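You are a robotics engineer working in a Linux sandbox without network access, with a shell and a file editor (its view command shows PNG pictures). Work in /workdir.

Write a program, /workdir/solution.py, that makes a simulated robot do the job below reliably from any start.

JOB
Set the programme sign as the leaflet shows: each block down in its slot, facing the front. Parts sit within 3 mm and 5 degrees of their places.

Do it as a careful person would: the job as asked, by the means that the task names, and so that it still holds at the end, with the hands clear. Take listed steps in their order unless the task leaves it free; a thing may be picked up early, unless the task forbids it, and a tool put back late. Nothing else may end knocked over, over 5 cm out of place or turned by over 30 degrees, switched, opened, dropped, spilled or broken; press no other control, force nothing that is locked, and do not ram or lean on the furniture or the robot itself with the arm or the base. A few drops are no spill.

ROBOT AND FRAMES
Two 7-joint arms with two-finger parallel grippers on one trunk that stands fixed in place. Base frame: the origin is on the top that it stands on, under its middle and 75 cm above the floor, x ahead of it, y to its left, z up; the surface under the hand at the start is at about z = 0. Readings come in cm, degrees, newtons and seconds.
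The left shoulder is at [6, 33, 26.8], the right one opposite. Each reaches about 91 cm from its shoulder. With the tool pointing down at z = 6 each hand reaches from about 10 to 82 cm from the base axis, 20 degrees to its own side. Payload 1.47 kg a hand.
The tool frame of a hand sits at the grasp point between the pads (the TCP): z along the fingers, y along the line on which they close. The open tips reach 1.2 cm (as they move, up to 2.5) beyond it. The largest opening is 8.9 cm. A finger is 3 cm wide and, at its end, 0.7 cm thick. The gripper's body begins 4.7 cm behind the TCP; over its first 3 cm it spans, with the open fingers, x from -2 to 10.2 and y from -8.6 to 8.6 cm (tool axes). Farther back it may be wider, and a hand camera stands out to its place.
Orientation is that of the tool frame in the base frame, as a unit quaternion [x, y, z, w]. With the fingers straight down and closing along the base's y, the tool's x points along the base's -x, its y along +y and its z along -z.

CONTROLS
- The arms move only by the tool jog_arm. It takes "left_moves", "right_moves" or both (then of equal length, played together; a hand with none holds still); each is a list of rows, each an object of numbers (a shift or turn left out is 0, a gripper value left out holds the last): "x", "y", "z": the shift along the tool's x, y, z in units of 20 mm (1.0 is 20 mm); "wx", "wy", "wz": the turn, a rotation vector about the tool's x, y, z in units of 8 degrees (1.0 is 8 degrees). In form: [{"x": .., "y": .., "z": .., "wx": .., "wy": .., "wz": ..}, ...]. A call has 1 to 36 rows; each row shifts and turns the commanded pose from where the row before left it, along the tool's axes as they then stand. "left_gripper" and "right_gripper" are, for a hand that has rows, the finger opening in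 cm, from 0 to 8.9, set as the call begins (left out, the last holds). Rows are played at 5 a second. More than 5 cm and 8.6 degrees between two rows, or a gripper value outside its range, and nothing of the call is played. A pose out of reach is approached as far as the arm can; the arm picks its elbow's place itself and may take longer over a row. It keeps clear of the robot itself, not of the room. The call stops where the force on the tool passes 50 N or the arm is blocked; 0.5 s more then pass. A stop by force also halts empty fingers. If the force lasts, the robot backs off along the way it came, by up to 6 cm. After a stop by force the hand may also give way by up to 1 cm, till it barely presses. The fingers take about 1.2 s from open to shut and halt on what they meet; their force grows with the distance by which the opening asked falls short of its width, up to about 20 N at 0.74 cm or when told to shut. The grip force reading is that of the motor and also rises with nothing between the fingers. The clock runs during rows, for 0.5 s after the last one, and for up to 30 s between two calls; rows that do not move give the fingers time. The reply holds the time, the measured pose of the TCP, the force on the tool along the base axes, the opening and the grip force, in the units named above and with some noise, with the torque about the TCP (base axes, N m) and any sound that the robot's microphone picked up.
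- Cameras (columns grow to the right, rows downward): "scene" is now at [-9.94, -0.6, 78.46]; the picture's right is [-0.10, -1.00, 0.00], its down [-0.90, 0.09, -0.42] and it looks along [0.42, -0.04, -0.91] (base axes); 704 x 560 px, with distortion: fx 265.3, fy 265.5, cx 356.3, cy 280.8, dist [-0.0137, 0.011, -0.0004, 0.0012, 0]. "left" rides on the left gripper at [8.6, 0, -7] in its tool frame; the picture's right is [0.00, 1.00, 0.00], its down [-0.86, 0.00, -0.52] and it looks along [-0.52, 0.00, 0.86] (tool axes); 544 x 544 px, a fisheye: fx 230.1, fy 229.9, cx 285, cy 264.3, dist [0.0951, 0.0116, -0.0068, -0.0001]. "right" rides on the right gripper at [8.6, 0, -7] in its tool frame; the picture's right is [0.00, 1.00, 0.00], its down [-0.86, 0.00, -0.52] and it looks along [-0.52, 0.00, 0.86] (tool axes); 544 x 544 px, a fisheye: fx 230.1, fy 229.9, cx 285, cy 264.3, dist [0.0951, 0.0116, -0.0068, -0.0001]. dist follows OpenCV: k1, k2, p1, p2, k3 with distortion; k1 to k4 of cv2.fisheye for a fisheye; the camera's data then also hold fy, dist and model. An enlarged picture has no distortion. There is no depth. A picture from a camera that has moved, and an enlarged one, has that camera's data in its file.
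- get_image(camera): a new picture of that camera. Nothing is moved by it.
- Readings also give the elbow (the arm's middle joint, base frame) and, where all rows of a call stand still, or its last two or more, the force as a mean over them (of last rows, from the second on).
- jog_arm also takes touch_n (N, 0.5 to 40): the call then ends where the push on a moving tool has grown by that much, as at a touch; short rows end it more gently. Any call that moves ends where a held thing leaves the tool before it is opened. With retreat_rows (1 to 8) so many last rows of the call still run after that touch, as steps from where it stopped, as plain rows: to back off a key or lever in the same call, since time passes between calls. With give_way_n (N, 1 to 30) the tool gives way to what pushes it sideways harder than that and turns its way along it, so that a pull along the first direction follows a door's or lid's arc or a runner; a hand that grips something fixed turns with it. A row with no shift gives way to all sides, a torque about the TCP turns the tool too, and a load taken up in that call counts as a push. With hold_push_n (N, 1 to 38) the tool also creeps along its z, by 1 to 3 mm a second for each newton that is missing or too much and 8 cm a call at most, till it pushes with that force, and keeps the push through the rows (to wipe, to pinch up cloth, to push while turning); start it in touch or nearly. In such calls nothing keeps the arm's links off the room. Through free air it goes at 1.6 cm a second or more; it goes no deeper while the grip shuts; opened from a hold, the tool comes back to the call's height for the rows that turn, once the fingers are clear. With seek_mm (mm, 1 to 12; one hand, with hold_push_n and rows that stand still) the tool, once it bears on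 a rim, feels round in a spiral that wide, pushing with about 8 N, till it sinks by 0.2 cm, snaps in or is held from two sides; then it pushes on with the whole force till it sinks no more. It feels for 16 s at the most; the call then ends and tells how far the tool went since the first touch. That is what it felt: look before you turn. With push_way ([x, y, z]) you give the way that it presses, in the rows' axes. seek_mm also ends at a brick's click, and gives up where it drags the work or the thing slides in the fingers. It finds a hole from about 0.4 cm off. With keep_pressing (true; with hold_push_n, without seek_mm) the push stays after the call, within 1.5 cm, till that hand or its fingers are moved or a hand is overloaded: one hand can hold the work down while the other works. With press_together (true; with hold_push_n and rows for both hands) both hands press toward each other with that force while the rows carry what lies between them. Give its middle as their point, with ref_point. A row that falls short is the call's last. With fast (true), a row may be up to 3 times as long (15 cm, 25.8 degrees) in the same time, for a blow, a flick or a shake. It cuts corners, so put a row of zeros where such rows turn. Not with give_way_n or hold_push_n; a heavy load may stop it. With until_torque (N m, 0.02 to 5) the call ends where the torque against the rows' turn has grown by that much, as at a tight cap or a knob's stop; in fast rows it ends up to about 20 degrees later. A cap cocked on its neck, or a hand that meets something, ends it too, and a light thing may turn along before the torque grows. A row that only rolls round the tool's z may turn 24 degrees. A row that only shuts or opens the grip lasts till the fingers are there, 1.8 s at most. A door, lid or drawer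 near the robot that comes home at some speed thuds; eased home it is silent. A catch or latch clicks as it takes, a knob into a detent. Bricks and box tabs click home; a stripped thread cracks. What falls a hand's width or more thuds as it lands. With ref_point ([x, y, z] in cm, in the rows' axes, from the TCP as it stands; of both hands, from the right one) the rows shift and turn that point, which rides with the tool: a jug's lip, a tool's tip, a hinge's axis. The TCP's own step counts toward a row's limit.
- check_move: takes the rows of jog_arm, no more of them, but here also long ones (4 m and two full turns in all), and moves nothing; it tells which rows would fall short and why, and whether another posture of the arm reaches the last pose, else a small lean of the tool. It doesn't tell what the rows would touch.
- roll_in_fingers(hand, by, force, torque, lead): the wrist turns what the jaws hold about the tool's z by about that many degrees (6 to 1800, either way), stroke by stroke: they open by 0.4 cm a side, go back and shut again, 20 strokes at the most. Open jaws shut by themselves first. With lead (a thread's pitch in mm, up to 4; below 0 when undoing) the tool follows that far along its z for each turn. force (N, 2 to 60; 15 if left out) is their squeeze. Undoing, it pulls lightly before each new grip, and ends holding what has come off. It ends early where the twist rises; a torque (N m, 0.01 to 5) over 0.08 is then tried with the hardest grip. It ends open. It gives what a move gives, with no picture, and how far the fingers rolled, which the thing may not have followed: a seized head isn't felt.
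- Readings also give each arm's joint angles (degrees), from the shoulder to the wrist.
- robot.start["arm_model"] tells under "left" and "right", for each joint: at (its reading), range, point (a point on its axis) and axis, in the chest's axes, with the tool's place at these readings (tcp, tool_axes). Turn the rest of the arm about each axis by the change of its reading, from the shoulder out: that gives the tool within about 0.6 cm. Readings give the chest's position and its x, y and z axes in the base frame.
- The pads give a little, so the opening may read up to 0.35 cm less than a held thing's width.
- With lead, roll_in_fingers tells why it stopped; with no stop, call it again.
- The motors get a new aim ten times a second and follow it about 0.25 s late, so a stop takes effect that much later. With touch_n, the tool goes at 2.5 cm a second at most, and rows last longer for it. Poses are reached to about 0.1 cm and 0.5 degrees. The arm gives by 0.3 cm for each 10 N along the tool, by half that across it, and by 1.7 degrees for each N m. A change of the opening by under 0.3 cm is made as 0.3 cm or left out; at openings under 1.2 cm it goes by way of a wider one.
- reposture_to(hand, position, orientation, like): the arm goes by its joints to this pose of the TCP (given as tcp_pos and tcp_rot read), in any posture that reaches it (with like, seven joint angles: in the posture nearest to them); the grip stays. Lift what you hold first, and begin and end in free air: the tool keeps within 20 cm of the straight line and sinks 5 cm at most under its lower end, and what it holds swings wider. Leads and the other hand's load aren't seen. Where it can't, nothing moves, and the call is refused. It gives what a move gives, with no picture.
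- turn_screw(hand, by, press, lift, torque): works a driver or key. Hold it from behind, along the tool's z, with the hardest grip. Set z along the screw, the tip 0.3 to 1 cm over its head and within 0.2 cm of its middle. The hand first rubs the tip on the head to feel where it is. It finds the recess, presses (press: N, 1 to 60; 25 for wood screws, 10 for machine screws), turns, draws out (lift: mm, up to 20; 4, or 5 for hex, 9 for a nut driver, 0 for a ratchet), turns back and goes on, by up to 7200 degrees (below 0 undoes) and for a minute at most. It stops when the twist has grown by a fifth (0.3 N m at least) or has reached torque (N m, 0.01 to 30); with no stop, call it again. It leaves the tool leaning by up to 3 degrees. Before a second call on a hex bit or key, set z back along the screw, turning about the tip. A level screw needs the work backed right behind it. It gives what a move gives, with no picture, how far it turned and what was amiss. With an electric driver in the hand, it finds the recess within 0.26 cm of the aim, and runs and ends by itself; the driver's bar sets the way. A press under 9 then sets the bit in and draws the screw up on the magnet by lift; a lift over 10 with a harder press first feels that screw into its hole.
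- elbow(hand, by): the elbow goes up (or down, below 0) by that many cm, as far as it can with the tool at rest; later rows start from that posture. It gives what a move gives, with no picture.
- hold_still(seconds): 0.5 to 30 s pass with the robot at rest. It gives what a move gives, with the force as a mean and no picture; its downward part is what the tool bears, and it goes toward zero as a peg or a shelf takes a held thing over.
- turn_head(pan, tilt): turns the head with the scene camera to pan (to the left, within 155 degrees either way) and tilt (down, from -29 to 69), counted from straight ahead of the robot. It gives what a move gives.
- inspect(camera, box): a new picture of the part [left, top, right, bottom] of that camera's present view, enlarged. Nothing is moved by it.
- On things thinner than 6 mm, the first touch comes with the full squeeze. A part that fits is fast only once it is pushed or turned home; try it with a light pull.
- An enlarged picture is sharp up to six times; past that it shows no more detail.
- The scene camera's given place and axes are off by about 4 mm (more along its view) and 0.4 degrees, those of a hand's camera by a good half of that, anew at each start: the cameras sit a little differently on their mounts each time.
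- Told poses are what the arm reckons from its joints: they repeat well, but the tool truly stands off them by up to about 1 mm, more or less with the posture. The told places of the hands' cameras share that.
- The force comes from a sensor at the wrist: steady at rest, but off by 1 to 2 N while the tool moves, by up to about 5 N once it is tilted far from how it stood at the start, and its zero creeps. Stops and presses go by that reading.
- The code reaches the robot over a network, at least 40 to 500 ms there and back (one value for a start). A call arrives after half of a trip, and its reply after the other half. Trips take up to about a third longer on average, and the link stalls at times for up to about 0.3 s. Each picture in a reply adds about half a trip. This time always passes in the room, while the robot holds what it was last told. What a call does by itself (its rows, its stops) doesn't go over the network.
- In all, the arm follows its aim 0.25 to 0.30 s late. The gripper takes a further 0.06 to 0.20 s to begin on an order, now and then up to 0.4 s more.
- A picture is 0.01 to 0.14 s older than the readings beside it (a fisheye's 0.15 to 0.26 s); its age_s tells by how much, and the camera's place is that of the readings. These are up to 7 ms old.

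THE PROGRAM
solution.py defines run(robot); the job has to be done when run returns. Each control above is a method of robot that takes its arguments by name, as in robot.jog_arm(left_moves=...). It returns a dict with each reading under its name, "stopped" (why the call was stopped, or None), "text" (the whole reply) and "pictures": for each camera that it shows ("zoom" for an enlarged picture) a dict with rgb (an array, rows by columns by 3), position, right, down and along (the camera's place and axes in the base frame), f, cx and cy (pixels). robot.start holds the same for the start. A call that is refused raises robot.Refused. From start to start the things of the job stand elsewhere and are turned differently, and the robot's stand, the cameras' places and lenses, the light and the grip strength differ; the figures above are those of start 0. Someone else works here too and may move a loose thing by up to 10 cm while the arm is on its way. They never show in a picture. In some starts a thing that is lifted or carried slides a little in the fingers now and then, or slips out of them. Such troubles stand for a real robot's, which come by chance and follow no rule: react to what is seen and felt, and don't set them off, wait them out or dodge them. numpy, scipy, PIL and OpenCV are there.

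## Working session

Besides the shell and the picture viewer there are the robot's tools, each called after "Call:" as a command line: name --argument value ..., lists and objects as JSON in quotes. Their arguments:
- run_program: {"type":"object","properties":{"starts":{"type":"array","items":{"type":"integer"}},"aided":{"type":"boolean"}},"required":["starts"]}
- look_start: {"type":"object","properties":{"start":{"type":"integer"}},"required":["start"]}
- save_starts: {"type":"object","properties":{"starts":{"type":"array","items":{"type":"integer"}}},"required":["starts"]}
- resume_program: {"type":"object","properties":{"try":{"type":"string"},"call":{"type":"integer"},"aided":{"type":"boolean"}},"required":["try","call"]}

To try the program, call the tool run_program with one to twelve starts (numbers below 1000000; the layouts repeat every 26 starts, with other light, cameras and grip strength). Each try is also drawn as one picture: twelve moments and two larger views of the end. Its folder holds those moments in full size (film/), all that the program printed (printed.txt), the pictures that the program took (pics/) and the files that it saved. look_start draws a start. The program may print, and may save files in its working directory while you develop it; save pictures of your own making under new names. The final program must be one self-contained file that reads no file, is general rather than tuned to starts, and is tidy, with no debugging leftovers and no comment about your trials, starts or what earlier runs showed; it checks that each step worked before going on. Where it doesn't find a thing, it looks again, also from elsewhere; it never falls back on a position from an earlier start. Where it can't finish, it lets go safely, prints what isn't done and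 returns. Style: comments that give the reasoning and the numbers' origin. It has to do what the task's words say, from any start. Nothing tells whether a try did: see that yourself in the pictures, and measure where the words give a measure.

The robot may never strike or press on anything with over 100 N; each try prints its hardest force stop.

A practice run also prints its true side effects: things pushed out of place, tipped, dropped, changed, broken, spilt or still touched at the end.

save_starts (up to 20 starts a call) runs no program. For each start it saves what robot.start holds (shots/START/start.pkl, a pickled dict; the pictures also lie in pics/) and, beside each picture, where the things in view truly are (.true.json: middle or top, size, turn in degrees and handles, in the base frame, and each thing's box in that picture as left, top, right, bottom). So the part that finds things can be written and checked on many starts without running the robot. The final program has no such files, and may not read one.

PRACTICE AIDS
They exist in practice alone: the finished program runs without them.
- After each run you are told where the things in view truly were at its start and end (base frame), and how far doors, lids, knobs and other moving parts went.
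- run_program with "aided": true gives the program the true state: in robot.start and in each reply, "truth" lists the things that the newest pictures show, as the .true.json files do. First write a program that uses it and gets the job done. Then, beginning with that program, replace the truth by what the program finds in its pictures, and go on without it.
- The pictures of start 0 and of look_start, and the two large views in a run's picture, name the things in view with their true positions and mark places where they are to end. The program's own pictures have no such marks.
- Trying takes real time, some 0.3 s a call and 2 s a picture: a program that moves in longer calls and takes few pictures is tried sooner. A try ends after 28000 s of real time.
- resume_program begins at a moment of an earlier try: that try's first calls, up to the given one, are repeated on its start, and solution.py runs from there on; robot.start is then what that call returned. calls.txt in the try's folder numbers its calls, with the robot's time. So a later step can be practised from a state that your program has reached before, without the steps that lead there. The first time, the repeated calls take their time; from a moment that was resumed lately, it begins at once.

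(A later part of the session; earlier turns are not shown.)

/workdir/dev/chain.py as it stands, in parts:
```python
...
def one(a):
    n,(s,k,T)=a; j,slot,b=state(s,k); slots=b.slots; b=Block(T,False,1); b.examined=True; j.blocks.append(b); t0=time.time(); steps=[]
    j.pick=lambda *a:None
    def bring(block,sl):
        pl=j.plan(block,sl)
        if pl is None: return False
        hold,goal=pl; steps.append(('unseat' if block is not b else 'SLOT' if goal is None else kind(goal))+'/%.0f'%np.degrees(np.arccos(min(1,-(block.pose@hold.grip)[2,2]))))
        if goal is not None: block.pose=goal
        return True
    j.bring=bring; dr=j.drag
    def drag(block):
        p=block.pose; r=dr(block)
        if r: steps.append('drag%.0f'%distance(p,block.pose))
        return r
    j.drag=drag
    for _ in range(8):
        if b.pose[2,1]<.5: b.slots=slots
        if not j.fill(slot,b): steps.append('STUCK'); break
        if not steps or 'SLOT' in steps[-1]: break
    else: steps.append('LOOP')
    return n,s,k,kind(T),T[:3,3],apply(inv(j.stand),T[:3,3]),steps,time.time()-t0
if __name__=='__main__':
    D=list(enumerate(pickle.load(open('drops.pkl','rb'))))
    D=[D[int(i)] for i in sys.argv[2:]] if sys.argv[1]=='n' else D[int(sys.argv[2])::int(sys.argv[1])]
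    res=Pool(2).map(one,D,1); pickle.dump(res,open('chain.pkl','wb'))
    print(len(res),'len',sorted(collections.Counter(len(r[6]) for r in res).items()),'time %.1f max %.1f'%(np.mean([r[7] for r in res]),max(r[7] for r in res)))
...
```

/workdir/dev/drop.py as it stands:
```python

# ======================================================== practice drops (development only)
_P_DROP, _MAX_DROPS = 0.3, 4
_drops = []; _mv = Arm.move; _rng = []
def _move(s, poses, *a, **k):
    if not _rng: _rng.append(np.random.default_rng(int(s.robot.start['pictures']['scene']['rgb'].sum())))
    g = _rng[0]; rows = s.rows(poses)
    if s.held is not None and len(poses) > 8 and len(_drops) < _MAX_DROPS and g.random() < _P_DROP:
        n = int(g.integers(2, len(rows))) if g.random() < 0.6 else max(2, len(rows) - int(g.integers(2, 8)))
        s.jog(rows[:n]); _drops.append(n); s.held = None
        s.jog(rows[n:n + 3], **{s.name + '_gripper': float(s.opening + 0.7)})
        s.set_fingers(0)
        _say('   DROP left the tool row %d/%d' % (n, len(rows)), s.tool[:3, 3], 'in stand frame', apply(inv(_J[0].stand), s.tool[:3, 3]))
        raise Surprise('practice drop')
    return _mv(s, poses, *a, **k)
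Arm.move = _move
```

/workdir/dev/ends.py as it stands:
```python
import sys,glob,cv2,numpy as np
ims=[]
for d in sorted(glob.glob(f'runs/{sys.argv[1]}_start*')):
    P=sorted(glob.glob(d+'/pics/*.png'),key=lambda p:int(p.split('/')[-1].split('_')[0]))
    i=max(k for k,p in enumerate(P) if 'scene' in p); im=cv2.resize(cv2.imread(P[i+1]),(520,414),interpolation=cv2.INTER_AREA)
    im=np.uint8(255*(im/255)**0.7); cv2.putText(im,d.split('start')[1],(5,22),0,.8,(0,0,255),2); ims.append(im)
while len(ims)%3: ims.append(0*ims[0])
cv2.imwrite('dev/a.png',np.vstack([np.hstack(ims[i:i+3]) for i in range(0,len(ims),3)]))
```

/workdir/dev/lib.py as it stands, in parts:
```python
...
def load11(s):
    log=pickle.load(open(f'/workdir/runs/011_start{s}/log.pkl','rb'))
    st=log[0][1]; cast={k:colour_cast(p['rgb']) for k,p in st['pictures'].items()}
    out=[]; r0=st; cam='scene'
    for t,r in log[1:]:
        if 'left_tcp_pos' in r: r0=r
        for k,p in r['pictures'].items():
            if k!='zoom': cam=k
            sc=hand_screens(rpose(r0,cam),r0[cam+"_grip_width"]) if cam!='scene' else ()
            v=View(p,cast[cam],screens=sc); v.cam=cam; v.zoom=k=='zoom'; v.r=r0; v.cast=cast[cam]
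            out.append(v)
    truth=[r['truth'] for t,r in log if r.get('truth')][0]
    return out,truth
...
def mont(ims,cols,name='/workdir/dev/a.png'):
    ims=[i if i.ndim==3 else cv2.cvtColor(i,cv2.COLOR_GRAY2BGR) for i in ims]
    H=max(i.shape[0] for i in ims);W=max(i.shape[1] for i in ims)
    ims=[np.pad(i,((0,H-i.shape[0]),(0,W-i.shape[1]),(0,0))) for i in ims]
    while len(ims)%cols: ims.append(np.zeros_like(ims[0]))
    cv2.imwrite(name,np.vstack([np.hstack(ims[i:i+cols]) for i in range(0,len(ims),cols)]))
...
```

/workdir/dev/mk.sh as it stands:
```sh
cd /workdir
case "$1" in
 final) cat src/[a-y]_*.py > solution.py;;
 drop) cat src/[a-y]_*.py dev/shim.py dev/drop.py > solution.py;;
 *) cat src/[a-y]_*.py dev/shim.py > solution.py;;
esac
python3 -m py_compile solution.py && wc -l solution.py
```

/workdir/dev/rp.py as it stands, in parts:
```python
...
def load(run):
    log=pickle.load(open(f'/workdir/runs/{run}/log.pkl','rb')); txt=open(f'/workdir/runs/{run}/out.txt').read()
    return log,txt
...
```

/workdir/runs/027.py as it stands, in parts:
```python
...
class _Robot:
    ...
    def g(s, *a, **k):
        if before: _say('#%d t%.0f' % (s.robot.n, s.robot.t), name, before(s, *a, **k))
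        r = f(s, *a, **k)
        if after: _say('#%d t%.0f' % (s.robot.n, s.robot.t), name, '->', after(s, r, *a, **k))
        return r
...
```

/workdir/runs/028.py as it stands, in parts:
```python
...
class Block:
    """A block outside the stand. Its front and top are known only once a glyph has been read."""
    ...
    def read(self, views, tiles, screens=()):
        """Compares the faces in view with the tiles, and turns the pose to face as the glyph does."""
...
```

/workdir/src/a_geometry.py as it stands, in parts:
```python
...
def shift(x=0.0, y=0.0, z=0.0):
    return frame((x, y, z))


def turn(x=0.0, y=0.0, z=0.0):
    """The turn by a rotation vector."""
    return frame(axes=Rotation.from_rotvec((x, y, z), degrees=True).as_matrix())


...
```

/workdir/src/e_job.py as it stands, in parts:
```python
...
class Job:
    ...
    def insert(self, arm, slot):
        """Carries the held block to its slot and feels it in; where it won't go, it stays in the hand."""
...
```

```bash
cd /workdir; cp runs/028.py solution.py; grep -v "   stand" runs/030_start3113/out.txt | cut -c1-210 | sed -n 1,70p
```

```text
#28 t1272 calibrate -> left [ 0.08 -0.2  -0.14] [-0.  0. -0.] stand [29.06 -0.4   0.  ] [-79.9   0.    0. ]
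#49 t1301 calibrate -> right [ 0.04  0.07 -0.02] [-0.1 -0.1 -0.1] stand [29.06 -0.43  0.  ] [-79.9   0.    0. ]
#55 t1307 survey -> [29.06 -0.43  0.  ] [-79.9   0.    0. ] filled 16 spots 1556: ? ? _@[ 32.41 -17.34   2.3 ] [18.3 -0.1  0.1]F q0.46 ?
#55 t1307 survey -> [29.06 -0.43  0.  ] [-79.9   0.    0. ] filled 16 spots 1556: ? ? _@[ 32.41 -17.34   2.3 ] [18.3 -0.1  0.1]F q0.46 ?
#55 t1307 examine _@[ 32.41 -17.34   2.3 ] [18.3 -0.1  0.1]F q0.46
#58 t1314 view_from -> [ 32.41 -17.34   2.3 ] az -72 ('right', '[ 38.92 -21.51  13.43] [-106.5    0.  -179.8]')
#63 t1322 view_from -> [ 32.41 -17.34   2.3 ] az 108 ('right', '[ 25.82 -13.08  13.34] [  73.6   -0.2 -179.7]')
#64 t1322 examine -> 1@[ 33.32 -17.36   0.59] [-80.2  -0.5 -91.1]F q0.88 | true number one block [33.4, -17.4, 0.6] yaw -81.0 tilt 90
#64 t1322 plan -> (0, 6) 1@[ 33.32 -17.36   0.59] [-80.2  -0.5 -91.1]F q0.88 None
   #70 jog  TOUCH [33.3, -18.39, 3.57] [-0.1, 1.2, 1.2] 0.0 {}
#70 t1342 feel -> err [ 0.07 -0.5  -1.  ]
   #71 jog PRESS None [35.25, -18.59, 3.6] [0.1, 1.2, 0.6] 0.0 {}
#72 t1345 drag -> True 1@[ 35.31 -17.54   0.59] [-80.2  -0.5 -91.1]F q0.88
#72 t1345 examine 1@[ 35.31 -17.54   0.59] [-80.2  -0.5 -91.1]F q0.88
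#77 t1354 view_from -> [ 35.31 -17.54   0.59] az -80 ('right', '[ 41.14 -22.6   11.66] [-115.    -0.   179.8]')
#82 t1362 view_from -> [ 35.31 -17.54   0.59] az 100 ('right', '[ 42.26 -16.74  11.66] [  85.1    0.  -179.8]')
#83 t1362 examine -> 1@[ 35.23 -17.57   0.61] [-81.2  -0.1 -89.9]F q0.79 | true number one block [35.2, -17.6, 0.6] yaw -81.0 tilt 90
#83 t1362 plan -> (0, 6) 1@[ 35.23 -17.57   0.61] [-81.2  -0.1 -89.9]F q0.79 None
   #89 jog  TOUCH [35.17, -17.58, 3.62] [0.1, 0.4, 1.1] 0.0 {}
#89 t1382 feel -> err [-0.    0.06 -0.91]
   #90 jog PRESS None [37.19, -17.22, 3.63] [-1.1, 1.1, 2.7] 0.0 {}
#91 t1386 drag -> True 1@[ 37.21 -17.27   0.61] [-81.2  -0.1 -89.9]F q0.79
#91 t1386 examine 1@[ 37.21 -17.27   0.61] [-81.2  -0.1 -89.9]F q0.79
#96 t1392 view_from -> [ 37.21 -17.27   0.61] az -81 ('right', '[ 42.99 -22.51  11.64] [-116.1   -0.1  179.9]')
#101 t1401 view_from -> [ 37.21 -17.27   0.61] az 99 ('right', '[ 43.89 -13.39  11.62] [103.6  -0.1 179.9]')
#102 t1401 examine -> 1@[ 37.16 -17.2    0.59] [-81.7   0.1 -89.4]F q0.75 | true number one block [37.2, -17.2, 0.6] yaw -81.0 tilt 90
   #106 chk right: row 10, 11, 12, 13, 14, 15, 16, 17, 18 (row 10: joint 4 at its end; short by 0.5 cm and 4.0 degrees; AP)
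#108 t1416 plan -> (0, 6) 1@[ 37.16 -17.2    0.59] [-81.7   0.1 -89.4]F q0.75 ('right', 'w4.6', '[ 1.71 -2.45  0.  ] [-120.1    0.   -90. ]', '[ 10.  -14.    0.6] [-42.2   0.  -90. ]', 'tilt 60')
#112 t1423 feel -> err [ 0.06  0.02 -0.06]
#114 t1426 pick -> 1@[ 37.16 -17.2    0.59] [-81.7   0.1 -89.4]F q0.75 w4.59 | true number one block [37.2, -17.2, 0.6] yaw -81.0 tilt 90
   #118 jog  TOUCH [11.31, -15.1, 2.99] [-0.3, 1.2, 0.1] 4.59 {}
#118 t1434 feel -> err [ 0.84  0.07 -0.48]
#120 t1437 set_down -> [ 10.  -14.    0.6] [-42.2   0.  -90. ]
#125 t1448 plan -> (0, 6) 1@[ 10.  -14.    0.6] [-42.2   0.  -90. ]F q0.75 ('right', 'w2.6', '[-0.   -2.52  1.25] [ 90. -60.  -0.]', '[17.5 -5.5  2.3] [-62.9   0.    0. ]', 'tilt 30')
#129 t1453 feel -> err [ 0.   -0.07 -0.03]
#131 t1456 pick -> 1@[ 10.09 -14.     0.58] [-41.8  -0.  -89.9]F q0.75 w2.61 | true number one block [10.1, -14.0, 0.6] yaw -42.0 tilt 90
   #135 jog  TOUCH [15.28, -6.68, 3.54] [-0.6, 0.6, 0.5] 2.61 {}
#135 t1466 feel -> err [ 0.87  0.04 -0.48]
#137 t1469 set_down -> [17.5 -5.5  2.3] [-62.9   0.    0. ]
#142 t1477 plan -> (0, 6) 1@[17.5 -5.5  2.3] [-62.9   0.    0. ]F q0.75 ('right', 'w1.2', '[0.  0.  2.8] [180.   0.   0.]', 'SLOT', 'tilt 0')
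#146 t1482 feel -> err [-0.02  0.06 -0.05]
#148 t1486 pick -> 1@[17.54 -5.57  2.3 ] [-63.4   0.1   0. ]F q0.75 w1.19 | true number one block [17.5, -5.6, 2.3] yaw -63.0 tilt 0
#152 t1490 find_held d [0. 0. 0.] [ 0.  0. -0.] | true number one block [25.0, -5.9, 13.8] yaw -80.0 tilt 0 est [25.06 -5.87 13.76]
#155 t1496 feel -> err [ 0.06 -0.05 -0.09]
   #157 jog  TOUCH [27.09, -5.24, 7.7] [-0.2, 0.4, 0.4] 1.19 {}
#157 t1498 feel -> err [ 0.09  0.02 -1.27]
   #158 jog PRESS None [27.13, -5.25, 7.67] [-1.5, -2.5, 7.5] 1.19 {}
   #159 jog SEEK SANK [27.1, -5.37, 6.65] [-0.1, 0.8, 0.5] 1.19 {'the right tool went since the ': [-0.02, -0.1, -1.02]}
#163 t1507 check_seated -> [ 0.04  0.11 -0.19] [0.3 1.3 0.2] q1.00
#169 t1511 survey -> [29.01 -0.44  0.  ] [-79.9   0.    0. ] filled 17 spots 1549: ? ? ?
calls 169 real 151 truth [('stepped sign stand', [29.1, -0.4, 3.4], -80.0, 0)]
```

```bash
cd /workdir/dev; export OMP_NUM_THREADS=1; nproc; python3 - <<'E'
import pickle; print(len(pickle.load(open('drops.pkl','rb'))))
t=open('chain.py').read()
t=t.replace("b=Block(T,False,1);","g=np.random.default_rng(n); b=Block(shift(*g.normal(0,(.1,.1,.12)))@T@turn(*g.normal(0,1.2,3)),False,1);").replace("chain.pkl","chain2.pkl")
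open('chain2.py','w').write(t)
E
timeout 570 python3 chain2.py 2 0 | cut -c1-170
```

```text
1
281
```

```bash
cd /workdir/dev; export OMP_NUM_THREADS=1; pkill -f chain2; python3 - <<'E'
t=open('chain2.py').read()
t=t[:t.index("    res=Pool")]+'''    res=[]
    for a in D:
        r=one(a); res.append(r); print(*r[:4],r[4].round(1),r[5].round(1),' '.join(r[6]),'%.0fs'%r[7],flush=True)
'''
open('chain2.py','w').write(t)
E
python3 chain2.py 1 0 > chain2.txt 2>&1; wc -l chain2.txt
```

```text
Still running in the background as job /tmp/bash_jobs.1000/d0e79fd6c584 (pid 8007).
```

```bash
cd /workdir/dev; wc -l chain2.txt; grep -E "STUCK|LOOP|drag" chain2.txt | cut -c1-170; awk '{t=$NF+0; if(t>25) print}' chain2.txt | cut -c1-170 | head
```

```text
48 chain2.txt
14 1 5 FD [ 14.2 -35.    0.6] [36.6 -3.6  0.6] drag2 drag4 drag2 drag2 drag4 drag7 FD/15 DOWN/30 LOOP 157s
30 2 1 side~12 [27.4 19.2  2.1] [-18.3  -0.    2.1] drag2 side/9 SLOT/60 25s
46 3 11 FD [38.8  1.1  0.6] [-10.   10.5   0.6] drag4 drag7 FD/2 up/30 SLOT/0 41s
14 1 5 FD [ 14.2 -35.    0.6] [36.6 -3.6  0.6] drag2 drag4 drag2 drag2 drag4 drag7 FD/15 DOWN/30 LOOP 157s
46 3 11 FD [38.8  1.1  0.6] [-10.   10.5   0.6] drag4 drag7 FD/2 up/30 SLOT/0 41s
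```

```bash
cd /workdir/dev; wc -l chain2.txt; grep -E "STUCK|LOOP|drag" chain2.txt | cut -c1-170; ps aux --sort=-%cpu | head -4 | cut -c1-150
```

```text
151 chain2.txt
14 1 5 FD [ 14.2 -35.    0.6] [36.6 -3.6  0.6] drag2 drag4 drag2 drag2 drag4 drag7 FD/15 DOWN/30 LOOP 157s
30 2 1 side~12 [27.4 19.2  2.1] [-18.3  -0.    2.1] drag2 side/9 SLOT/60 25s
46 3 11 FD [38.8  1.1  0.6] [-10.   10.5   0.6] drag4 drag7 FD/2 up/30 SLOT/0 41s
78 6 8 FD [12.  -3.3  0.6] [-9.   8.8  0.6] drag2 FD/0 DOWN/30 FD/30 up/45 SLOT/0 39s
90 7 13 FD [ 27.3 -14.1   1.5] [23.5  6.4  1.5] drag2 up/30 SLOT/0 11s
96 8 6 FD~34 [ 30.5 -22.5   2.1] [ 19.3 -16.8   2.1] drag2 FD/15 up/30 SLOT/0 23s
143 12 5 FD~16 [28.3 18.1  1.2] [18.2 -2.1  1.2] drag2 FD/31 up/60 SLOT/0 25s
USER       PID %CPU %MEM    VSZ   RSS TTY      STAT START   TIME COMMAND
root         1  0.6  0.3  66740 14216 ?        S<Ll 14:22   2:39 /process_api --firecracker-init --addr 0.0.0.0:2024 --max-ws-buffer-size 32768 --bloc
root      1613  0.4  0.0      0     0 ?        I    14:44   1:44 [kdamond.0]
```

```bash
cd /workdir/dev; wc -l chain2.txt; grep -E "STUCK|LOOP|drag" chain2.txt | cut -c1-170 | tail -n +8
```

```text
261 chain2.txt
161 14 2 side [ 23.5 -16.4   1.3] [14.   7.1  1.3] drag2 side/1 SLOT/60 24s
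229 21 6 FD~20 [ 24.2 -27.7   1. ] [ 8.7 10.9  1. ] drag2 FD/0 up/30 SLOT/0 22s
259 24 6 side~7 [ 23.9 -23.7   2.1] [18.4  0.2  2.1] drag2 side/1 up/30 SLOT/0 19s
```

```bash
cd /workdir; sleep 120; tail -n 20 dev/chain2.txt | grep -E "STUCK|LOOP|drag"; pkill -f chain2; sh dev/mk.sh drop; cp solution.py runs/031.py
```

```text
259 24 6 side~7 [ 23.9 -23.7   2.1] [18.4  0.2  2.1] drag2 side/1 up/30 SLOT/0 19s
1666 solution.py
```

Call:
run_program --starts '[4023,4028,4006,4009,4015,4018]' --aided true

```text
start 4023: the program ran to its end; ended at 3239 s after 1685 calls; force stops 1, the hardest at 50 N; side effects: none; picture: runs/031_start4023/film.png
truly, at the start (base frame, cm): stepped sign stand middle [29.1, -0.4, 3.4], turned -80.0 degrees; letter t block middle [22.0, 25.4, 3.2], turned -90.0 degrees; letter a block middle [22.0, -31.2, 3.2], turned -90.0 degrees; letter l block middle [29.5, 39.9, 3.2], turned -90.0 degrees; letter k block middle [22.0, 37.0, 3.2], turned -90.0 degrees; letter s block middle [37.0, 31.2, 3.2], turned -90.0 degrees; number nine block middle [29.5, -39.9, 3.2], turned -90.0 degrees; colon block middle [22.0, -37.0, 3.2], turned -90.0 degrees; number three block middle [29.5, -22.5, 3.2], turned -90.0 degrees; number zero block middle [37.0, -31.2, 3.2], turned -90.0 degrees; letter t block middle [37.0, 25.4, 3.2], turned -90.0 degrees; letter e block middle [29.5, 34.1, 3.2], turned -90.0 degrees; letter a block middle [22.0, -25.4, 3.2], turned -90.0 degrees; number one block middle [37.0, -25.4, 3.2], turned -90.0 degrees; number one block middle [37.0, -37.0, 3.2], turned -90.0 degrees; colon block middle [29.5, 22.5, 3.2], turned -90.0 degrees
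truly, at the end (base frame, cm): stepped sign stand middle [29.1, -0.4, 3.4], turned -80.0 degrees; letter t block middle [25.6, 24.0, 1.5], turned -153.0 degrees; letter a block middle [30.3, 10.7, 7.9], turned -79.0 degrees; letter l block middle [30.9, 7.6, 7.9], turned -80.0 degrees; letter k block middle [31.4, 4.7, 7.9], turned -79.0 degrees; letter s block middle [32.0, 1.7, 7.9], turned -80.0 degrees; number nine block middle [33.1, -4.3, 7.9], turned -79.0 degrees; colon block middle [27.7, -8.4, 3.9], turned -80.0 degrees; number three block middle [34.2, -10.3, 7.9], turned -80.0 degrees; number zero block middle [28.8, -14.4, 3.9], turned -80.0 degrees; letter t block middle [23.9, 12.6, 3.9], turned -80.0 degrees; letter e block middle [24.5, 9.6, 3.9], turned -80.0 degrees; letter a block middle [25.0, 6.6, 3.9], turned -80.0 degrees; number one block middle [26.6, -2.4, 3.9], turned -80.0 degrees; number one block middle [27.2, -5.4, 3.9], turned -80.0 degrees; colon block middle [29.5, 22.4, 3.2], turned -90.0 degrees
Looking again: practice drop
Looking again: a block is not where it was
Looking again: the fingers did not close on the block
Looking again: practice drop
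Looking again: practice drop
Looking again: practice drop
Not done: upper step, slot 1; upper step, slot 8

start 4028: the program ran to its end; ended at 2391 s after 1313 calls; force stops 0; side effects: none; picture: runs/031_start4028/film.png
truly, at the start (base frame, cm): stepped sign stand middle [24.4, -5.3, 3.4], turned -92.0 degrees; letter t block middle [16.6, 19.7, 3.2], turned -91.0 degrees; letter a block middle [17.3, -36.0, 3.2], turned -87.0 degrees; letter l block middle [24.3, 34.1, 3.2], turned -91.0 degrees; letter k block middle [16.7, 31.3, 3.2], turned -91.0 degrees; letter s block middle [31.7, 25.3, 3.2], turned -91.0 degrees; number nine block middle [25.3, -44.3, 3.2], turned -87.0 degrees; colon block middle [17.6, -41.8, 3.2], turned -87.0 degrees; number three block middle [26.3, -27.1, 3.2], turned 89.0 degrees; number zero block middle [32.3, -35.3, 3.2], turned -87.0 degrees; letter t block middle [31.6, 19.5, 3.2], turned -91.0 degrees; letter e block middle [24.2, 28.3, 3.2], turned -91.0 degrees; letter a block middle [17.1, -30.2, 3.2], turned -87.0 degrees; number one block middle [32.1, -29.5, 3.2], turned -87.0 degrees; number one block middle [32.6, -41.1, 3.2], turned -87.0 degrees; colon block middle [24.0, 16.7, 3.2], turned -91.0 degrees
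truly, at the end (base frame, cm): stepped sign stand middle [24.4, -5.3, 3.4], turned -92.0 degrees; letter t block middle [22.0, 8.5, 3.9], turned -92.0 degrees; letter a block middle [27.9, 5.3, 7.9], turned -92.0 degrees; letter l block middle [27.8, 2.2, 7.9], turned -91.0 degrees; letter k block middle [27.7, -0.8, 7.9], turned -91.0 degrees; letter s block middle [27.6, -3.9, 7.9], turned -91.0 degrees; number nine block middle [27.5, -10.0, 7.9], turned -91.0 degrees; colon block middle [21.4, -12.9, 3.9], turned -91.0 degrees; number three block middle [27.3, -16.1, 7.9], turned -92.0 degrees; number zero block middle [21.3, -15.9, 3.9], turned -92.0 degrees; letter t block middle [27.9, 8.4, 7.9], turned -91.0 degrees; letter e block middle [21.9, 5.5, 3.9], turned -92.0 degrees; letter a block middle [21.8, 2.4, 3.9], turned -92.0 degrees; number one block middle [30.4, -20.6, 2.3], turned -84.0 degrees; number one block middle [21.5, -6.7, 3.9], turned -92.0 degrees; colon block middle [27.4, -13.0, 7.9], turned -91.0 degrees
Looking again: practice drop
Looking again: practice drop
Looking again: practice drop
Looking again: practice drop
Not done: lower step, slot 7

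start 4006: the program ran to its end; ended at 1186 s after 703 calls; force stops 0; side effects: none; picture: runs/031_start4006/film.png
truly, at the start (base frame, cm): stepped sign stand middle [26.5, 0.9, 3.4], turned -93.0 degrees; letter t block middle [22.0, 25.4, 3.2], turned -90.0 degrees; letter a block middle [22.3, -30.2, 3.2], turned -91.0 degrees; letter l block middle [29.5, 39.9, 3.2], turned -90.0 degrees; letter k block middle [22.0, 37.0, 3.2], turned -90.0 degrees; letter s block middle [37.0, 31.2, 3.2], turned -90.0 degrees; number nine block middle [29.6, -39.1, 3.2], turned -91.0 degrees; colon block middle [22.1, -36.0, 3.2], turned -91.0 degrees; number three block middle [30.0, -21.7, 3.2], turned -91.0 degrees; number zero block middle [37.3, -30.6, 3.2], turned -91.0 degrees; letter t block middle [37.0, 25.4, 3.2], turned -90.0 degrees; letter e block middle [29.5, 34.1, 3.2], turned -90.0 degrees; letter a block middle [22.4, -24.4, 3.2], turned -91.0 degrees; number one block middle [37.4, -24.8, 3.2], turned -91.0 degrees; number one block middle [37.1, -36.3, 3.2], turned -91.0 degrees; colon block middle [29.5, 22.5, 3.2], turned -90.0 degrees
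truly, at the end (base frame, cm): stepped sign stand middle [26.5, 0.9, 3.4], turned -93.0 degrees; letter t block middle [24.4, 14.7, 3.9], turned -93.0 degrees; letter a block middle [30.2, 11.4, 7.9], turned -93.0 degrees; letter l block middle [30.1, 8.4, 7.9], turned -93.0 degrees; letter k block middle [29.9, 5.3, 7.9], turned -91.0 degrees; letter s block middle [29.8, 2.3, 7.9], turned -93.0 degrees; number nine block middle [29.5, -3.8, 7.9], turned -93.0 degrees; colon block middle [23.4, -6.6, 3.9], turned -92.0 degrees; number three block middle [29.2, -9.9, 7.9], turned -93.0 degrees; number zero block middle [23.1, -12.7, 3.9], turned -93.0 degrees; letter t block middle [30.4, 14.4, 7.9], turned -93.0 degrees; letter e block middle [24.2, 11.7, 3.9], turned -93.0 degrees; letter a block middle [24.1, 8.6, 3.9], turned -93.0 degrees; number one block middle [23.7, -0.5, 3.9], turned -93.0 degrees; number one block middle [23.5, -3.5, 3.9], turned -93.0 degrees; colon block middle [29.3, -6.9, 7.9], turned -93.0 degrees
Looking again: practice drop
Looking again: practice drop
Looking again: practice drop
Looking again: practice drop
Looking again: the fingers did not get down to the block
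The sign is set.

start 4009: the program ran to its end; ended at 1270 s after 771 calls; force stops 0; side effects: none; picture: runs/031_start4009/film.png
truly, at the start (base frame, cm): stepped sign stand middle [26.8, -4.2, 3.4], turned 54.0 degrees; letter t block middle [22.0, 20.4, 3.2], turned -90.0 degrees; letter a block middle [19.9, -34.3, 3.2], turned -95.0 degrees; letter l block middle [29.5, 34.9, 3.2], turned -90.0 degrees; letter k block middle [22.0, 32.0, 3.2], turned -90.0 degrees; letter s block middle [37.0, 26.2, 3.2], turned -90.0 degrees; number nine block middle [26.7, -43.6, 3.2], turned -95.0 degrees; colon block middle [19.4, -40.1, 3.2], turned -95.0 degrees; number three block middle [28.1, -26.2, 3.2], turned -95.0 degrees; number zero block middle [34.9, -35.5, 3.2], turned -95.0 degrees; letter t block middle [37.0, 20.4, 3.2], turned -90.0 degrees; letter e block middle [29.5, 29.1, 3.2], turned -90.0 degrees; letter a block middle [20.4, -28.5, 3.2], turned -95.0 degrees; number one block middle [35.3, -29.7, 3.2], turned -95.0 degrees; number one block middle [34.4, -41.3, 3.2], turned -95.0 degrees; colon block middle [29.5, 17.5, 3.2], turned -90.0 degrees
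truly, at the end (base frame, cm): stepped sign stand middle [26.8, -4.2, 3.4], turned 54.0 degrees; letter t block middle [20.9, -16.9, 3.9], turned 54.0 degrees; letter a block middle [17.9, -10.8, 7.9], turned 53.0 degrees; letter l block middle [19.7, -8.4, 7.9], turned 54.0 degrees; letter k block middle [21.5, -6.0, 7.9], turned 53.0 degrees; letter s block middle [23.3, -3.5, 7.9], turned 53.0 degrees; number nine block middle [26.9, 1.4, 7.9], turned 54.0 degrees; colon block middle [28.8, 3.8, 7.9], turned 54.0 degrees; number three block middle [30.5, 6.3, 7.9], turned 53.0 degrees; number zero block middle [37.2, 5.2, 3.9], turned 54.0 degrees; letter t block middle [16.1, -13.3, 7.9], turned 54.0 degrees; letter e block middle [22.7, -14.4, 3.9], turned 54.0 degrees; letter a block middle [24.5, -12.0, 3.9], turned 53.0 degrees; number one block middle [29.9, -4.6, 3.9], turned 53.0 degrees; number one block middle [31.7, -2.1, 3.9], turned 53.0 degrees; colon block middle [33.5, 0.3, 3.9], turned 53.0 degrees
Looking again: the block slipped out of the fingers
Looking again: practice drop
Looking again: practice drop
Looking again: practice drop
Looking again: practice drop
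The sign is set.

start 4015: the program ran to its end; ended at 2043 s after 1131 calls; force stops 0; side effects: none; picture: runs/031_start4015/film.png
truly, at the start (base frame, cm): stepped sign stand middle [28.4, 5.7, 3.4], turned -91.0 degrees; letter t block middle [22.0, 30.4, 3.2], turned -90.0 degrees; letter a block middle [20.5, -24.9, 3.2], turned -93.0 degrees; letter l block middle [29.5, 44.9, 3.2], turned -90.0 degrees; letter k block middle [22.0, 42.0, 3.2], turned -90.0 degrees; letter s block middle [37.0, 36.2, 3.2], turned -90.0 degrees; number nine block middle [27.5, -34.0, 3.2], turned -93.0 degrees; colon block middle [20.2, -30.7, 3.2], turned -93.0 degrees; number three block middle [28.4, -16.6, 3.2], turned -93.0 degrees; number zero block middle [35.4, -25.7, 3.2], turned -93.0 degrees; letter t block middle [37.0, 30.4, 3.2], turned -90.0 degrees; letter e block middle [29.5, 39.1, 3.2], turned -90.0 degrees; letter a block middle [20.8, -19.1, 3.2], turned -93.0 degrees; number one block middle [35.8, -19.9, 3.2], turned -93.0 degrees; number one block middle [35.1, -31.5, 3.2], turned -93.0 degrees; colon block middle [29.5, 27.5, 3.2], turned -90.0 degrees
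truly, at the end (base frame, cm): stepped sign stand middle [28.5, 5.7, 3.4], turned -91.0 degrees; letter t block middle [26.0, 19.5, 3.9], turned -92.0 degrees; letter a block middle [31.9, 16.3, 7.9], turned -91.0 degrees; letter l block middle [31.8, 13.2, 7.9], turned -91.0 degrees; letter k block middle [31.8, 10.2, 7.9], turned -92.0 degrees; letter s block middle [31.7, 7.1, 7.9], turned -92.0 degrees; number nine block middle [31.6, 1.1, 7.9], turned -91.0 degrees; colon block middle [25.5, -1.9, 3.9], turned -91.0 degrees; number three block middle [31.4, -5.1, 7.9], turned -91.0 degrees; number zero block middle [25.4, -4.9, 3.9], turned -92.0 degrees; letter t block middle [39.1, 19.1, 0.6], turned 112.0 degrees; letter e block middle [25.9, 16.4, 3.9], turned -91.0 degrees; letter a block middle [25.8, 13.3, 3.9], turned -91.0 degrees; number one block middle [25.6, 4.3, 3.9], turned -92.0 degrees; number one block middle [25.6, 1.2, 3.9], turned -91.0 degrees; colon block middle [31.5, -2.0, 7.9], turned -91.0 degrees
Looking again: practice drop
Looking again: practice drop
Looking again: practice drop
Looking again: practice drop
Not done: upper step, slot 1

start 4018: the program ran to its end; ended at 1209 s after 747 calls; force stops 0; side effects: none; picture: runs/031_start4018/film.png
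truly, at the start (base frame, cm): stepped sign stand middle [26.5, -1.0, 3.4], turned -128.0 degrees; letter t block middle [18.9, 25.0, 3.2], turned -90.0 degrees; letter a block middle [21.6, -31.0, 3.2], turned -90.0 degrees; letter l block middle [26.4, 39.5, 3.2], turned -90.0 degrees; letter k block middle [18.9, 36.6, 3.2], turned -90.0 degrees; letter s block middle [33.9, 30.8, 3.2], turned -90.0 degrees; number nine block middle [29.1, -39.7, 3.2], turned -90.0 degrees; colon block middle [21.6, -36.8, 3.2], turned -90.0 degrees; number three block middle [29.1, -22.3, 3.2], turned -90.0 degrees; number zero block middle [36.6, -31.0, 3.2], turned -90.0 degrees; letter t block middle [33.9, 25.0, 3.2], turned -90.0 degrees; letter e block middle [26.4, 33.7, 3.2], turned -90.0 degrees; letter a block middle [21.6, -25.2, 3.2], turned -90.0 degrees; number one block middle [36.6, -25.2, 3.2], turned -90.0 degrees; number one block middle [36.6, -36.8, 3.2], turned -90.0 degrees; colon block middle [26.4, 22.1, 3.2], turned -90.0 degrees
truly, at the end (base frame, cm): stepped sign stand middle [26.5, -1.0, 3.4], turned -128.0 degrees; letter t block middle [37.4, 7.8, 7.9], turned -128.0 degrees; letter a block middle [35.6, 5.4, 7.9], turned -129.0 degrees; letter l block middle [33.8, 3.1, 7.9], turned -129.0 degrees; letter k block middle [31.9, 0.6, 7.9], turned -128.0 degrees; letter s block middle [29.9, -1.8, 7.9], turned -129.0 degrees; number nine block middle [26.2, -6.5, 7.9], turned -128.0 degrees; colon block middle [24.3, -8.9, 7.9], turned -128.0 degrees; number three block middle [22.5, -11.4, 7.9], turned -128.0 degrees; number zero block middle [15.9, -10.1, 3.9], turned -128.0 degrees; letter t block middle [32.8, 11.6, 3.9], turned -128.0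 degrees; letter e block middle [30.9, 9.1, 3.9], turned -128.0 degrees; letter a block middle [29.0, 6.7, 3.9], turned -128.0 degrees; number one block middle [23.4, -0.4, 3.9], turned -128.0 degrees; number one block middle [21.5, -2.9, 3.9], turned -128.0 degrees; colon block middle [19.6, -5.3, 3.9], turned -128.0 degrees
Looking again: practice drop
Looking again: the block slipped out of the fingers
Looking again: practice drop
Looking again: practice drop
Looking again: practice drop
The sign is set.
```

```bash
cd /workdir; cp runs/028.py solution.py; python3 dev/brief.py 031_start4023 | cut -c1-2600; echo; python3 dev/ends.py 031
```

```text
63 DROP | 82 ex _ FD(25.7,25.4,1.5)-59 q1 | 82 NOPLAN _ | 113 ex _ side(25.6,25.3,1.6)151~34 q.44 | 119 _ rw1.2>up(17.0,-6.5,2.3)103 | 119 !a block is not where it was | 136 ex _ FD(25.7,25.3,1.5)-59 q1 | 136 NOPLAN _ | 161 ex _ FD(25.8,25.3,1.5)-60 q.97 | 161 NOPLAN _ | 192 ex _ up(25.8,24.2,2.4)24~32 q.45 ERR1.3 | 198 _ rw1.2>up(18.0,-4.0,2.3)-59 | 202 !the fingers did not close on the bloc | 220 ex _ FD(25.8,25.1,1.5)-60 q1 | 456 ex ? up(29.5,28.3,3.2)88 q1 | 467 ex ? up(29.4,-28.3,3.2)85 q.95 | 478 ex ? up(22.0,31.1,3.2)90 q1 | 
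488 DROP | 508 ex _ FD(25.8,25.1,1.5)-60 q1 | 519 ex _ FD(32.4,-17.8,1.0)-175~22 q.90 | 519 NOPLAN _ | 523 _ rw1.2>up(9.5,14.0,2.3)-1 | 
529 DROP | 548 ex _ FD(25.8,25.2,1.5)-60 q1 | 560 ex 0 up(28.8,-14.4,3.9)-80 q.94 | 570 ex _ FD(32.4,-17.8,1.0)-175~22 q.92 | 570 NOPLAN _ | 574 _ rw1.2>up(17.5,-3.5,2.3)114 | 585 NOPLAN _ | 589 _ rw1.2>up(9.5,13.5,2.3)103 | 601 NOPLAN _ | 620 ex _ FD(32.4,-17.8,1.0)4~22 q.84 | 630 ex 0 up(17.4,-3.5,2.3)111 q.85 | 642 ex 0 up(9.4,13.4,2.2)99 q.83 | 642 NOPLAN _ | 662 ex _ FU(32.4,-17.9,1.0)4~22 q.96 | 662 NOPLAN _ | 681 ex _ FU(32.6,-17.9,0.7)-180~20 q.79 | 681 NOPLAN _ | 685 0 rw1.2>SLOT | 
716 DROP | 736 ex _ FD(25.8,25.1,1.5)-60 q1 | 736 ex 0 up(28.3,-11.4,3.9)-79 q.85 | 748 ex 0 FU(21.9,-11.8,0.6)-48 q.79 | 763 ex _ FD(32.6,-17.7,0.6)-178 q.87 | 763 NOPLAN 0 | 767 0 rw4.6>FU(12.5,13.0,0.6)40 | 779 NOPLAN _ | 799 ex _ FD(33.8,-17.4,0.5)4 q.94 | 799 NOPLAN _ | 818 ex _ FD(35.7,-17.3,0.6)4 q.77 | 818 NOPLAN _ | 837 ex _ FD(39.6,-17.0,0.6)4 q.83 | 837 NOPLAN _ | 856 ex _ FD(41.3,-16.4,0.6)4 q.83 | 860 _ rw2.6>FD(17.5,-3.5,0.6)128 | 878 0 rw2.6>up(11.0,14.0,2.3)134 | 899 _ lw2.6>up(10.5,-14.5,2.3)-114 | 925 ex A DOWN(10.5,-14.5,2.3)64 q.92 | 929 A rw1.2>side(11.5,-17.0,1.3)1 | 945 A rw1.2>SLOT | 970 0 rw1.2>SLOT | 1041 ex ? up(29.5,28.3,3.2)89 q.94 | 1052 ex ? up(29.5,-28.3,3.2)84 q.93 | 1063 ex ? up(21.9,31.1,3.2)90 q1 | 1205 NOPLAN _ | 1230 ex _ FD(25.8,25.1,1.5)-60 q.99 | 1230 NOPLAN _ | 1256 ex _ FD(25.8,25.0,1.5)-60 q.97 | 1256 NOPLAN _ | 1282 ex _ FD(25.8,24.9,1.5)-60 q.98 | 1282 NOPLAN _ | 1308 ex _ FD(25.8,24.8,1.5)-61 q.93 | 1308 NOPLAN _ | 1334 ex _ FD(25.9,24.8,1.5)-61 q.98 | 1334 NOPLAN _ | 1355 ex _ FD(25.9,24.7,1.5)-61 q1 | 1355 NOPLAN _ | 1381 ex _ FD(25.9,24.6,1.5)-61 q.95 | 1381 NOPLAN _ | 1400 ex _ FD(25.8,24.6,1.5)-61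 q1 | 1400 NOPLAN _ | 1421 ex _ FD(25.8,24.6,1.5)-62 q1 | 1421 NOPLAN _ | 1440 ex _ FD(25.9,24.5,1.5)-61 q1 | 1440 NOPLAN _ | 1459 ex _ FD(25.9,24.5,1.5)-61 q1 | 1459 NOPLAN _ | 1478 ex _ FD(25.7,24.4,1.5)-60 q1 | 1478 NOPLAN _ | 1499 ex _ FD(25.7,24.3,1.5)-60 q1 | 1499 NOPLAN _ | 1518 ex _ FD(25.7,24.2,1.5)-59 q1 | 1518 NOPLAN _ | 1537 ex _ FD(25.7,24.2,1.5)-59 q1 | 1537 NOPLAN _ | 1558 ex _ FD(25.7,24.1,1.5)-61 q.94 | 1558 NOPLAN _ | 1584 ex _ FD(25.8,24.1,1.5)-61 q.99 | 1584 NOPLAN _ | 1603 ex _ FD(25.7,24.1,1.5)-60 q1 | 1603 NOPLAN _ | 1622 ex _ FD(25.7,24.1,1.5)-61 q.96 | 1622 NOPLAN _ | 1641 ex _ FD(25.7,24.1,1.5)-61 q.96 | 1641 NOPLAN _ | 1660 ex _ FD(25.7,24.1,1.5)-61 q1 | 1660 NOPLAN _ | 1679 ex _ FD(25.6,24.0,1.5)-62 q.94
```

View /workdir/dev/a.png

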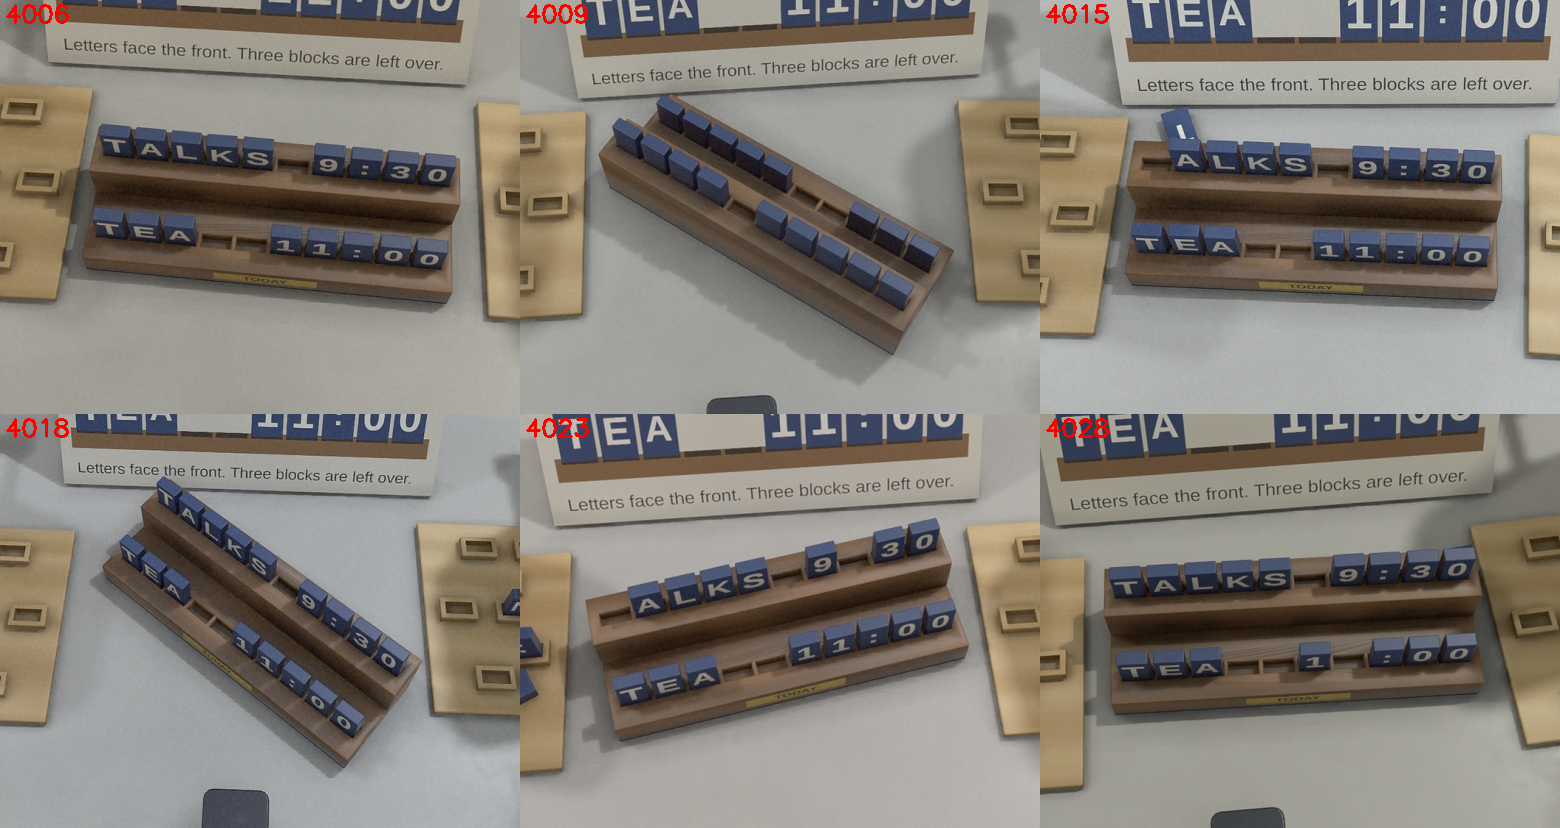

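```bash
cd /workdir; f=runs/031_start4023/out.txt; awk '/^#82 /{p=1} /^#221 /{exit} p' $f | grep -v "   stand\|view_from" | cut -c1-200 | head -50; python3 - <<'E'
import sys; sys.path.insert(0,'dev')
from lib import *
L=pickle.load(open('runs/031_start4023/log.pkl','rb'))
ims=[]
for i,(k,kw,r) in enumerate(L):
    if 64<i<200 and k=='inspect' and len(ims)<12:
        im=cv2.resize(r['pictures']['zoom']['rgb'][:,:,::-1],(380,380),interpolation=cv2.INTER_AREA); im=np.uint8(255*(im/255)**.7); cv2.putText(im,str(i),(5,22),0,.7,(0,0,255),2); ims.append(im)
mont(ims,4)
E
```

```text
#82 t129 examine -> _@[25.73 25.38  1.47] [31.1  0.  90. ]F q1.00 | true letter t block [25.7, 25.4, 1.5] yaw -149.0 tilt 90
#82 t129 plan -> (0, 0) _@[25.73 25.38  1.47] [31.1  0.  90. ]F q1.00 None
   #90 jog  TOUCH [25.83, 25.39, 4.54] [0.1, 0.4, 1.0] 0.0 {}
#90 t160 feel -> err [ 0.05 -0.09 -0.97]
   #91 jog PRESS None [26.05, 18.31, 3.36] [0.8, 0.3, 0.5] 0.0 {}
#92 t167 drag -> True _@[25.86 18.38  1.47] [31.1  0.  90. ]F q1.00
#92 t167 examine _@[25.86 18.38  1.47] [31.1  0.  90. ]F q1.00
#113 t205 examine -> _@[25.62 25.34  1.55] [-26.9 -56.1  -1.8]F q0.44 | true letter t block [25.7, 25.4, 1.5] yaw -149.0 tilt 90
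#119 t217 plan -> (0, 0) _@[25.62 25.34  1.55] [-26.9 -56.1  -1.8]F q0.44 ('right', 'w1.2', '[2.71 0.   1.82] [180.  -56.1  -0. ]', '[17.  -6.5  2.3] [103.1   0.    0. ]', 'tilt 1')
!!! SURPRISE a block is not where it was
#127 t226 survey -> [29.09 -0.42  0.  ] [-79.6   0.    0. ] filled 0 spots 1594: : 0 S K L ? T ? E _@[25.57 25.37  1.5 ] [31.2 -0.  90.1]F q1.00 : 1 A 1 0 A 3 0 ? 9
#127 t226 examine _@[25.57 25.37  1.5 ] [31.2 -0.  90.1]F q1.00
#136 t241 examine -> _@[25.7  25.32  1.49] [30.6  0.1 90. ]F q1.00 | true letter t block [25.7, 25.4, 1.5] yaw -149.0 tilt 90
#136 t241 plan -> (0, 0) _@[25.7  25.32  1.49] [30.6  0.1 90. ]F q1.00 None
   #143 jog  TOUCH [25.72, 25.34, 4.54] [0.7, 0.7, 0.7] 0.0 {}
#143 t270 feel -> err [-0.01 -0.03 -0.95]
   #144 jog PRESS None [25.75, 21.39, 4.34] [0.5, 0.4, 0.0] 0.0 {}
#145 t275 drag -> True _@[25.74 21.32  1.49] [30.6  0.1 90. ]F q1.00
#145 t275 examine _@[25.74 21.32  1.49] [30.6  0.1 90. ]F q1.00
#161 t304 examine -> _@[25.75 25.27  1.49] [30.3 -1.  91.3]F q0.97 | true letter t block [25.7, 25.3, 1.5] yaw -150.0 tilt 90
#161 t304 plan -> (0, 0) _@[25.75 25.27  1.49] [30.3 -1.  91.3]F q0.97 None
   #169 jog  TOUCH [25.72, 25.31, 4.56] [0.6, -0.5, 0.4] 0.0 {}
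#169 t329 feel -> err [-0.01 -0.05 -0.97]
   #170 jog PRESS None [25.86, 18.46, 3.61] [-0.4, 3.4, 4.3] 0.0 {}
#171 t336 drag -> True _@[25.79 18.27  1.49] [30.3 -1.  91.3]F q0.97
#171 t336 examine _@[25.79 18.27  1.49] [30.3 -1.  91.3]F q0.97
#192 t373 examine -> _@[25.78 24.2   2.37] [ 23.8 -29.6 -12.9]F q0.45 | true letter t block [25.8, 25.2, 1.5] yaw -150.0 tilt 90
#198 t386 plan -> (0, 0) _@[25.78 24.2   2.37] [ 23.8 -29.6 -12.9]F q0.45 ('right', 'w1.2', '[1.28 0.   2.2 ] [180.  -30.3   0. ]', '[18.  -4.   2.3] [-58.6   0.    0. ]', 'tilt 11')
#202 t393 feel -> err [-0.    0.08 -0.1 ]
!!! SURPRISE the fingers did not close on the block
#211 t405 survey -> [29.09 -0.42  0.  ] [-79.6   0.    0. ] filled 0 spots 1592: : 0 S K L ? T ? E _@[25.64 25.2   1.5 ] [30.6 -0.  90.1]F q1.00 : 1 A 1 0 A 3 0 ? 9
#211 t405 examine _@[25.64 25.2   1.5 ] [30.6 -0.  90.1]F q1.00
#220 t419 examine -> _@[25.78 25.13  1.46] [29.9  0.1 89.9]F q1.00 | true letter t block [25.8, 25.2, 1.5] yaw -150.0 tilt 90
#224 t428 plan -> (0, 0) T@[36.86 25.44  3.2 ] [-89.3   0.2  -0.1]P q1.00 ('left', 'w1.2', '[-0.01  0.    2.2 ] [180.    0.2   0. ]', 'SLOT', 'tilt 0')
#228 t434 feel -> err [ 0.09 -0.05  0.05]
#230 t437 pick -> T@[37.04 25.37  3.2 ] [-89.3   0.2  -0.2]P q1.00 w1.20 | true letter t block [37.0, 25.4, 3.2] yaw -89.0 tilt 1
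#234 t442 find_held d [0. 0. 0.] [-0. -0.  0.] | true letter t block [23.5, 3.0, 9.9] yaw -80.0 tilt 0 est [23.52  2.94 10.19]
#237 t447 feel -> err [ 0.02  0.03 -0.01]
   #239 jog  TOUCH [24.01, 12.48, 7.49] [-0.5, 1.2, 1.4] 1.2 {}
#239 t450 feel -> err [-0.07  0.07 -1.57]
   #240 jog PRESS None [23.99, 12.49, 7.47] [-0.2, 4.3, 7.8] 1.2 {}
   #241 jog SEEK SANK [23.96, 12.55, 6.48] [-0.2, 0.7, 1.1] 1.2 {'the left tool went since the f': [0.0, 0.04, -0.97]}
#245 t458 check_seated -> [ 0.13  0.07 -0.18] [ 0.2  1.2 -0. ] q1.00
#249 t462 plan -> (0, 1) E@[29.33 34.12  3.2 ] [-89.6  -0.   -0. ]P q0.96 ('left', 'w1.2', '[0.  0.  2.2] [180.  -0.   0.]', 'SLOT', 'tilt 0')
#253 t469 feel -> err [ 0.02  0.   -0.  ]
#255 t472 pick -> E@[29.53 34.06  3.2 ] [-89.6   0.   -0.1]P q0.96 w1.20 | true letter e block [29.5, 34.1, 3.2] yaw -90.0 tilt 0
#259 t478 find_held d [0. 0. 0.] [0. 0. 0.] | true letter e block [23.4, 2.9, 10.2] yaw -80.0 tilt 0 est [23.41  2.83 10.23]
#262 t483 feel -> err [ 0.03 -0.01 -0.01]
   #264 jog  TOUCH [24.47, 9.53, 6.08] [0.0, 0.6, 0.8] 1.2 {}
#264 t486 feel -> err [-0.05  0.02 -0.21]
```

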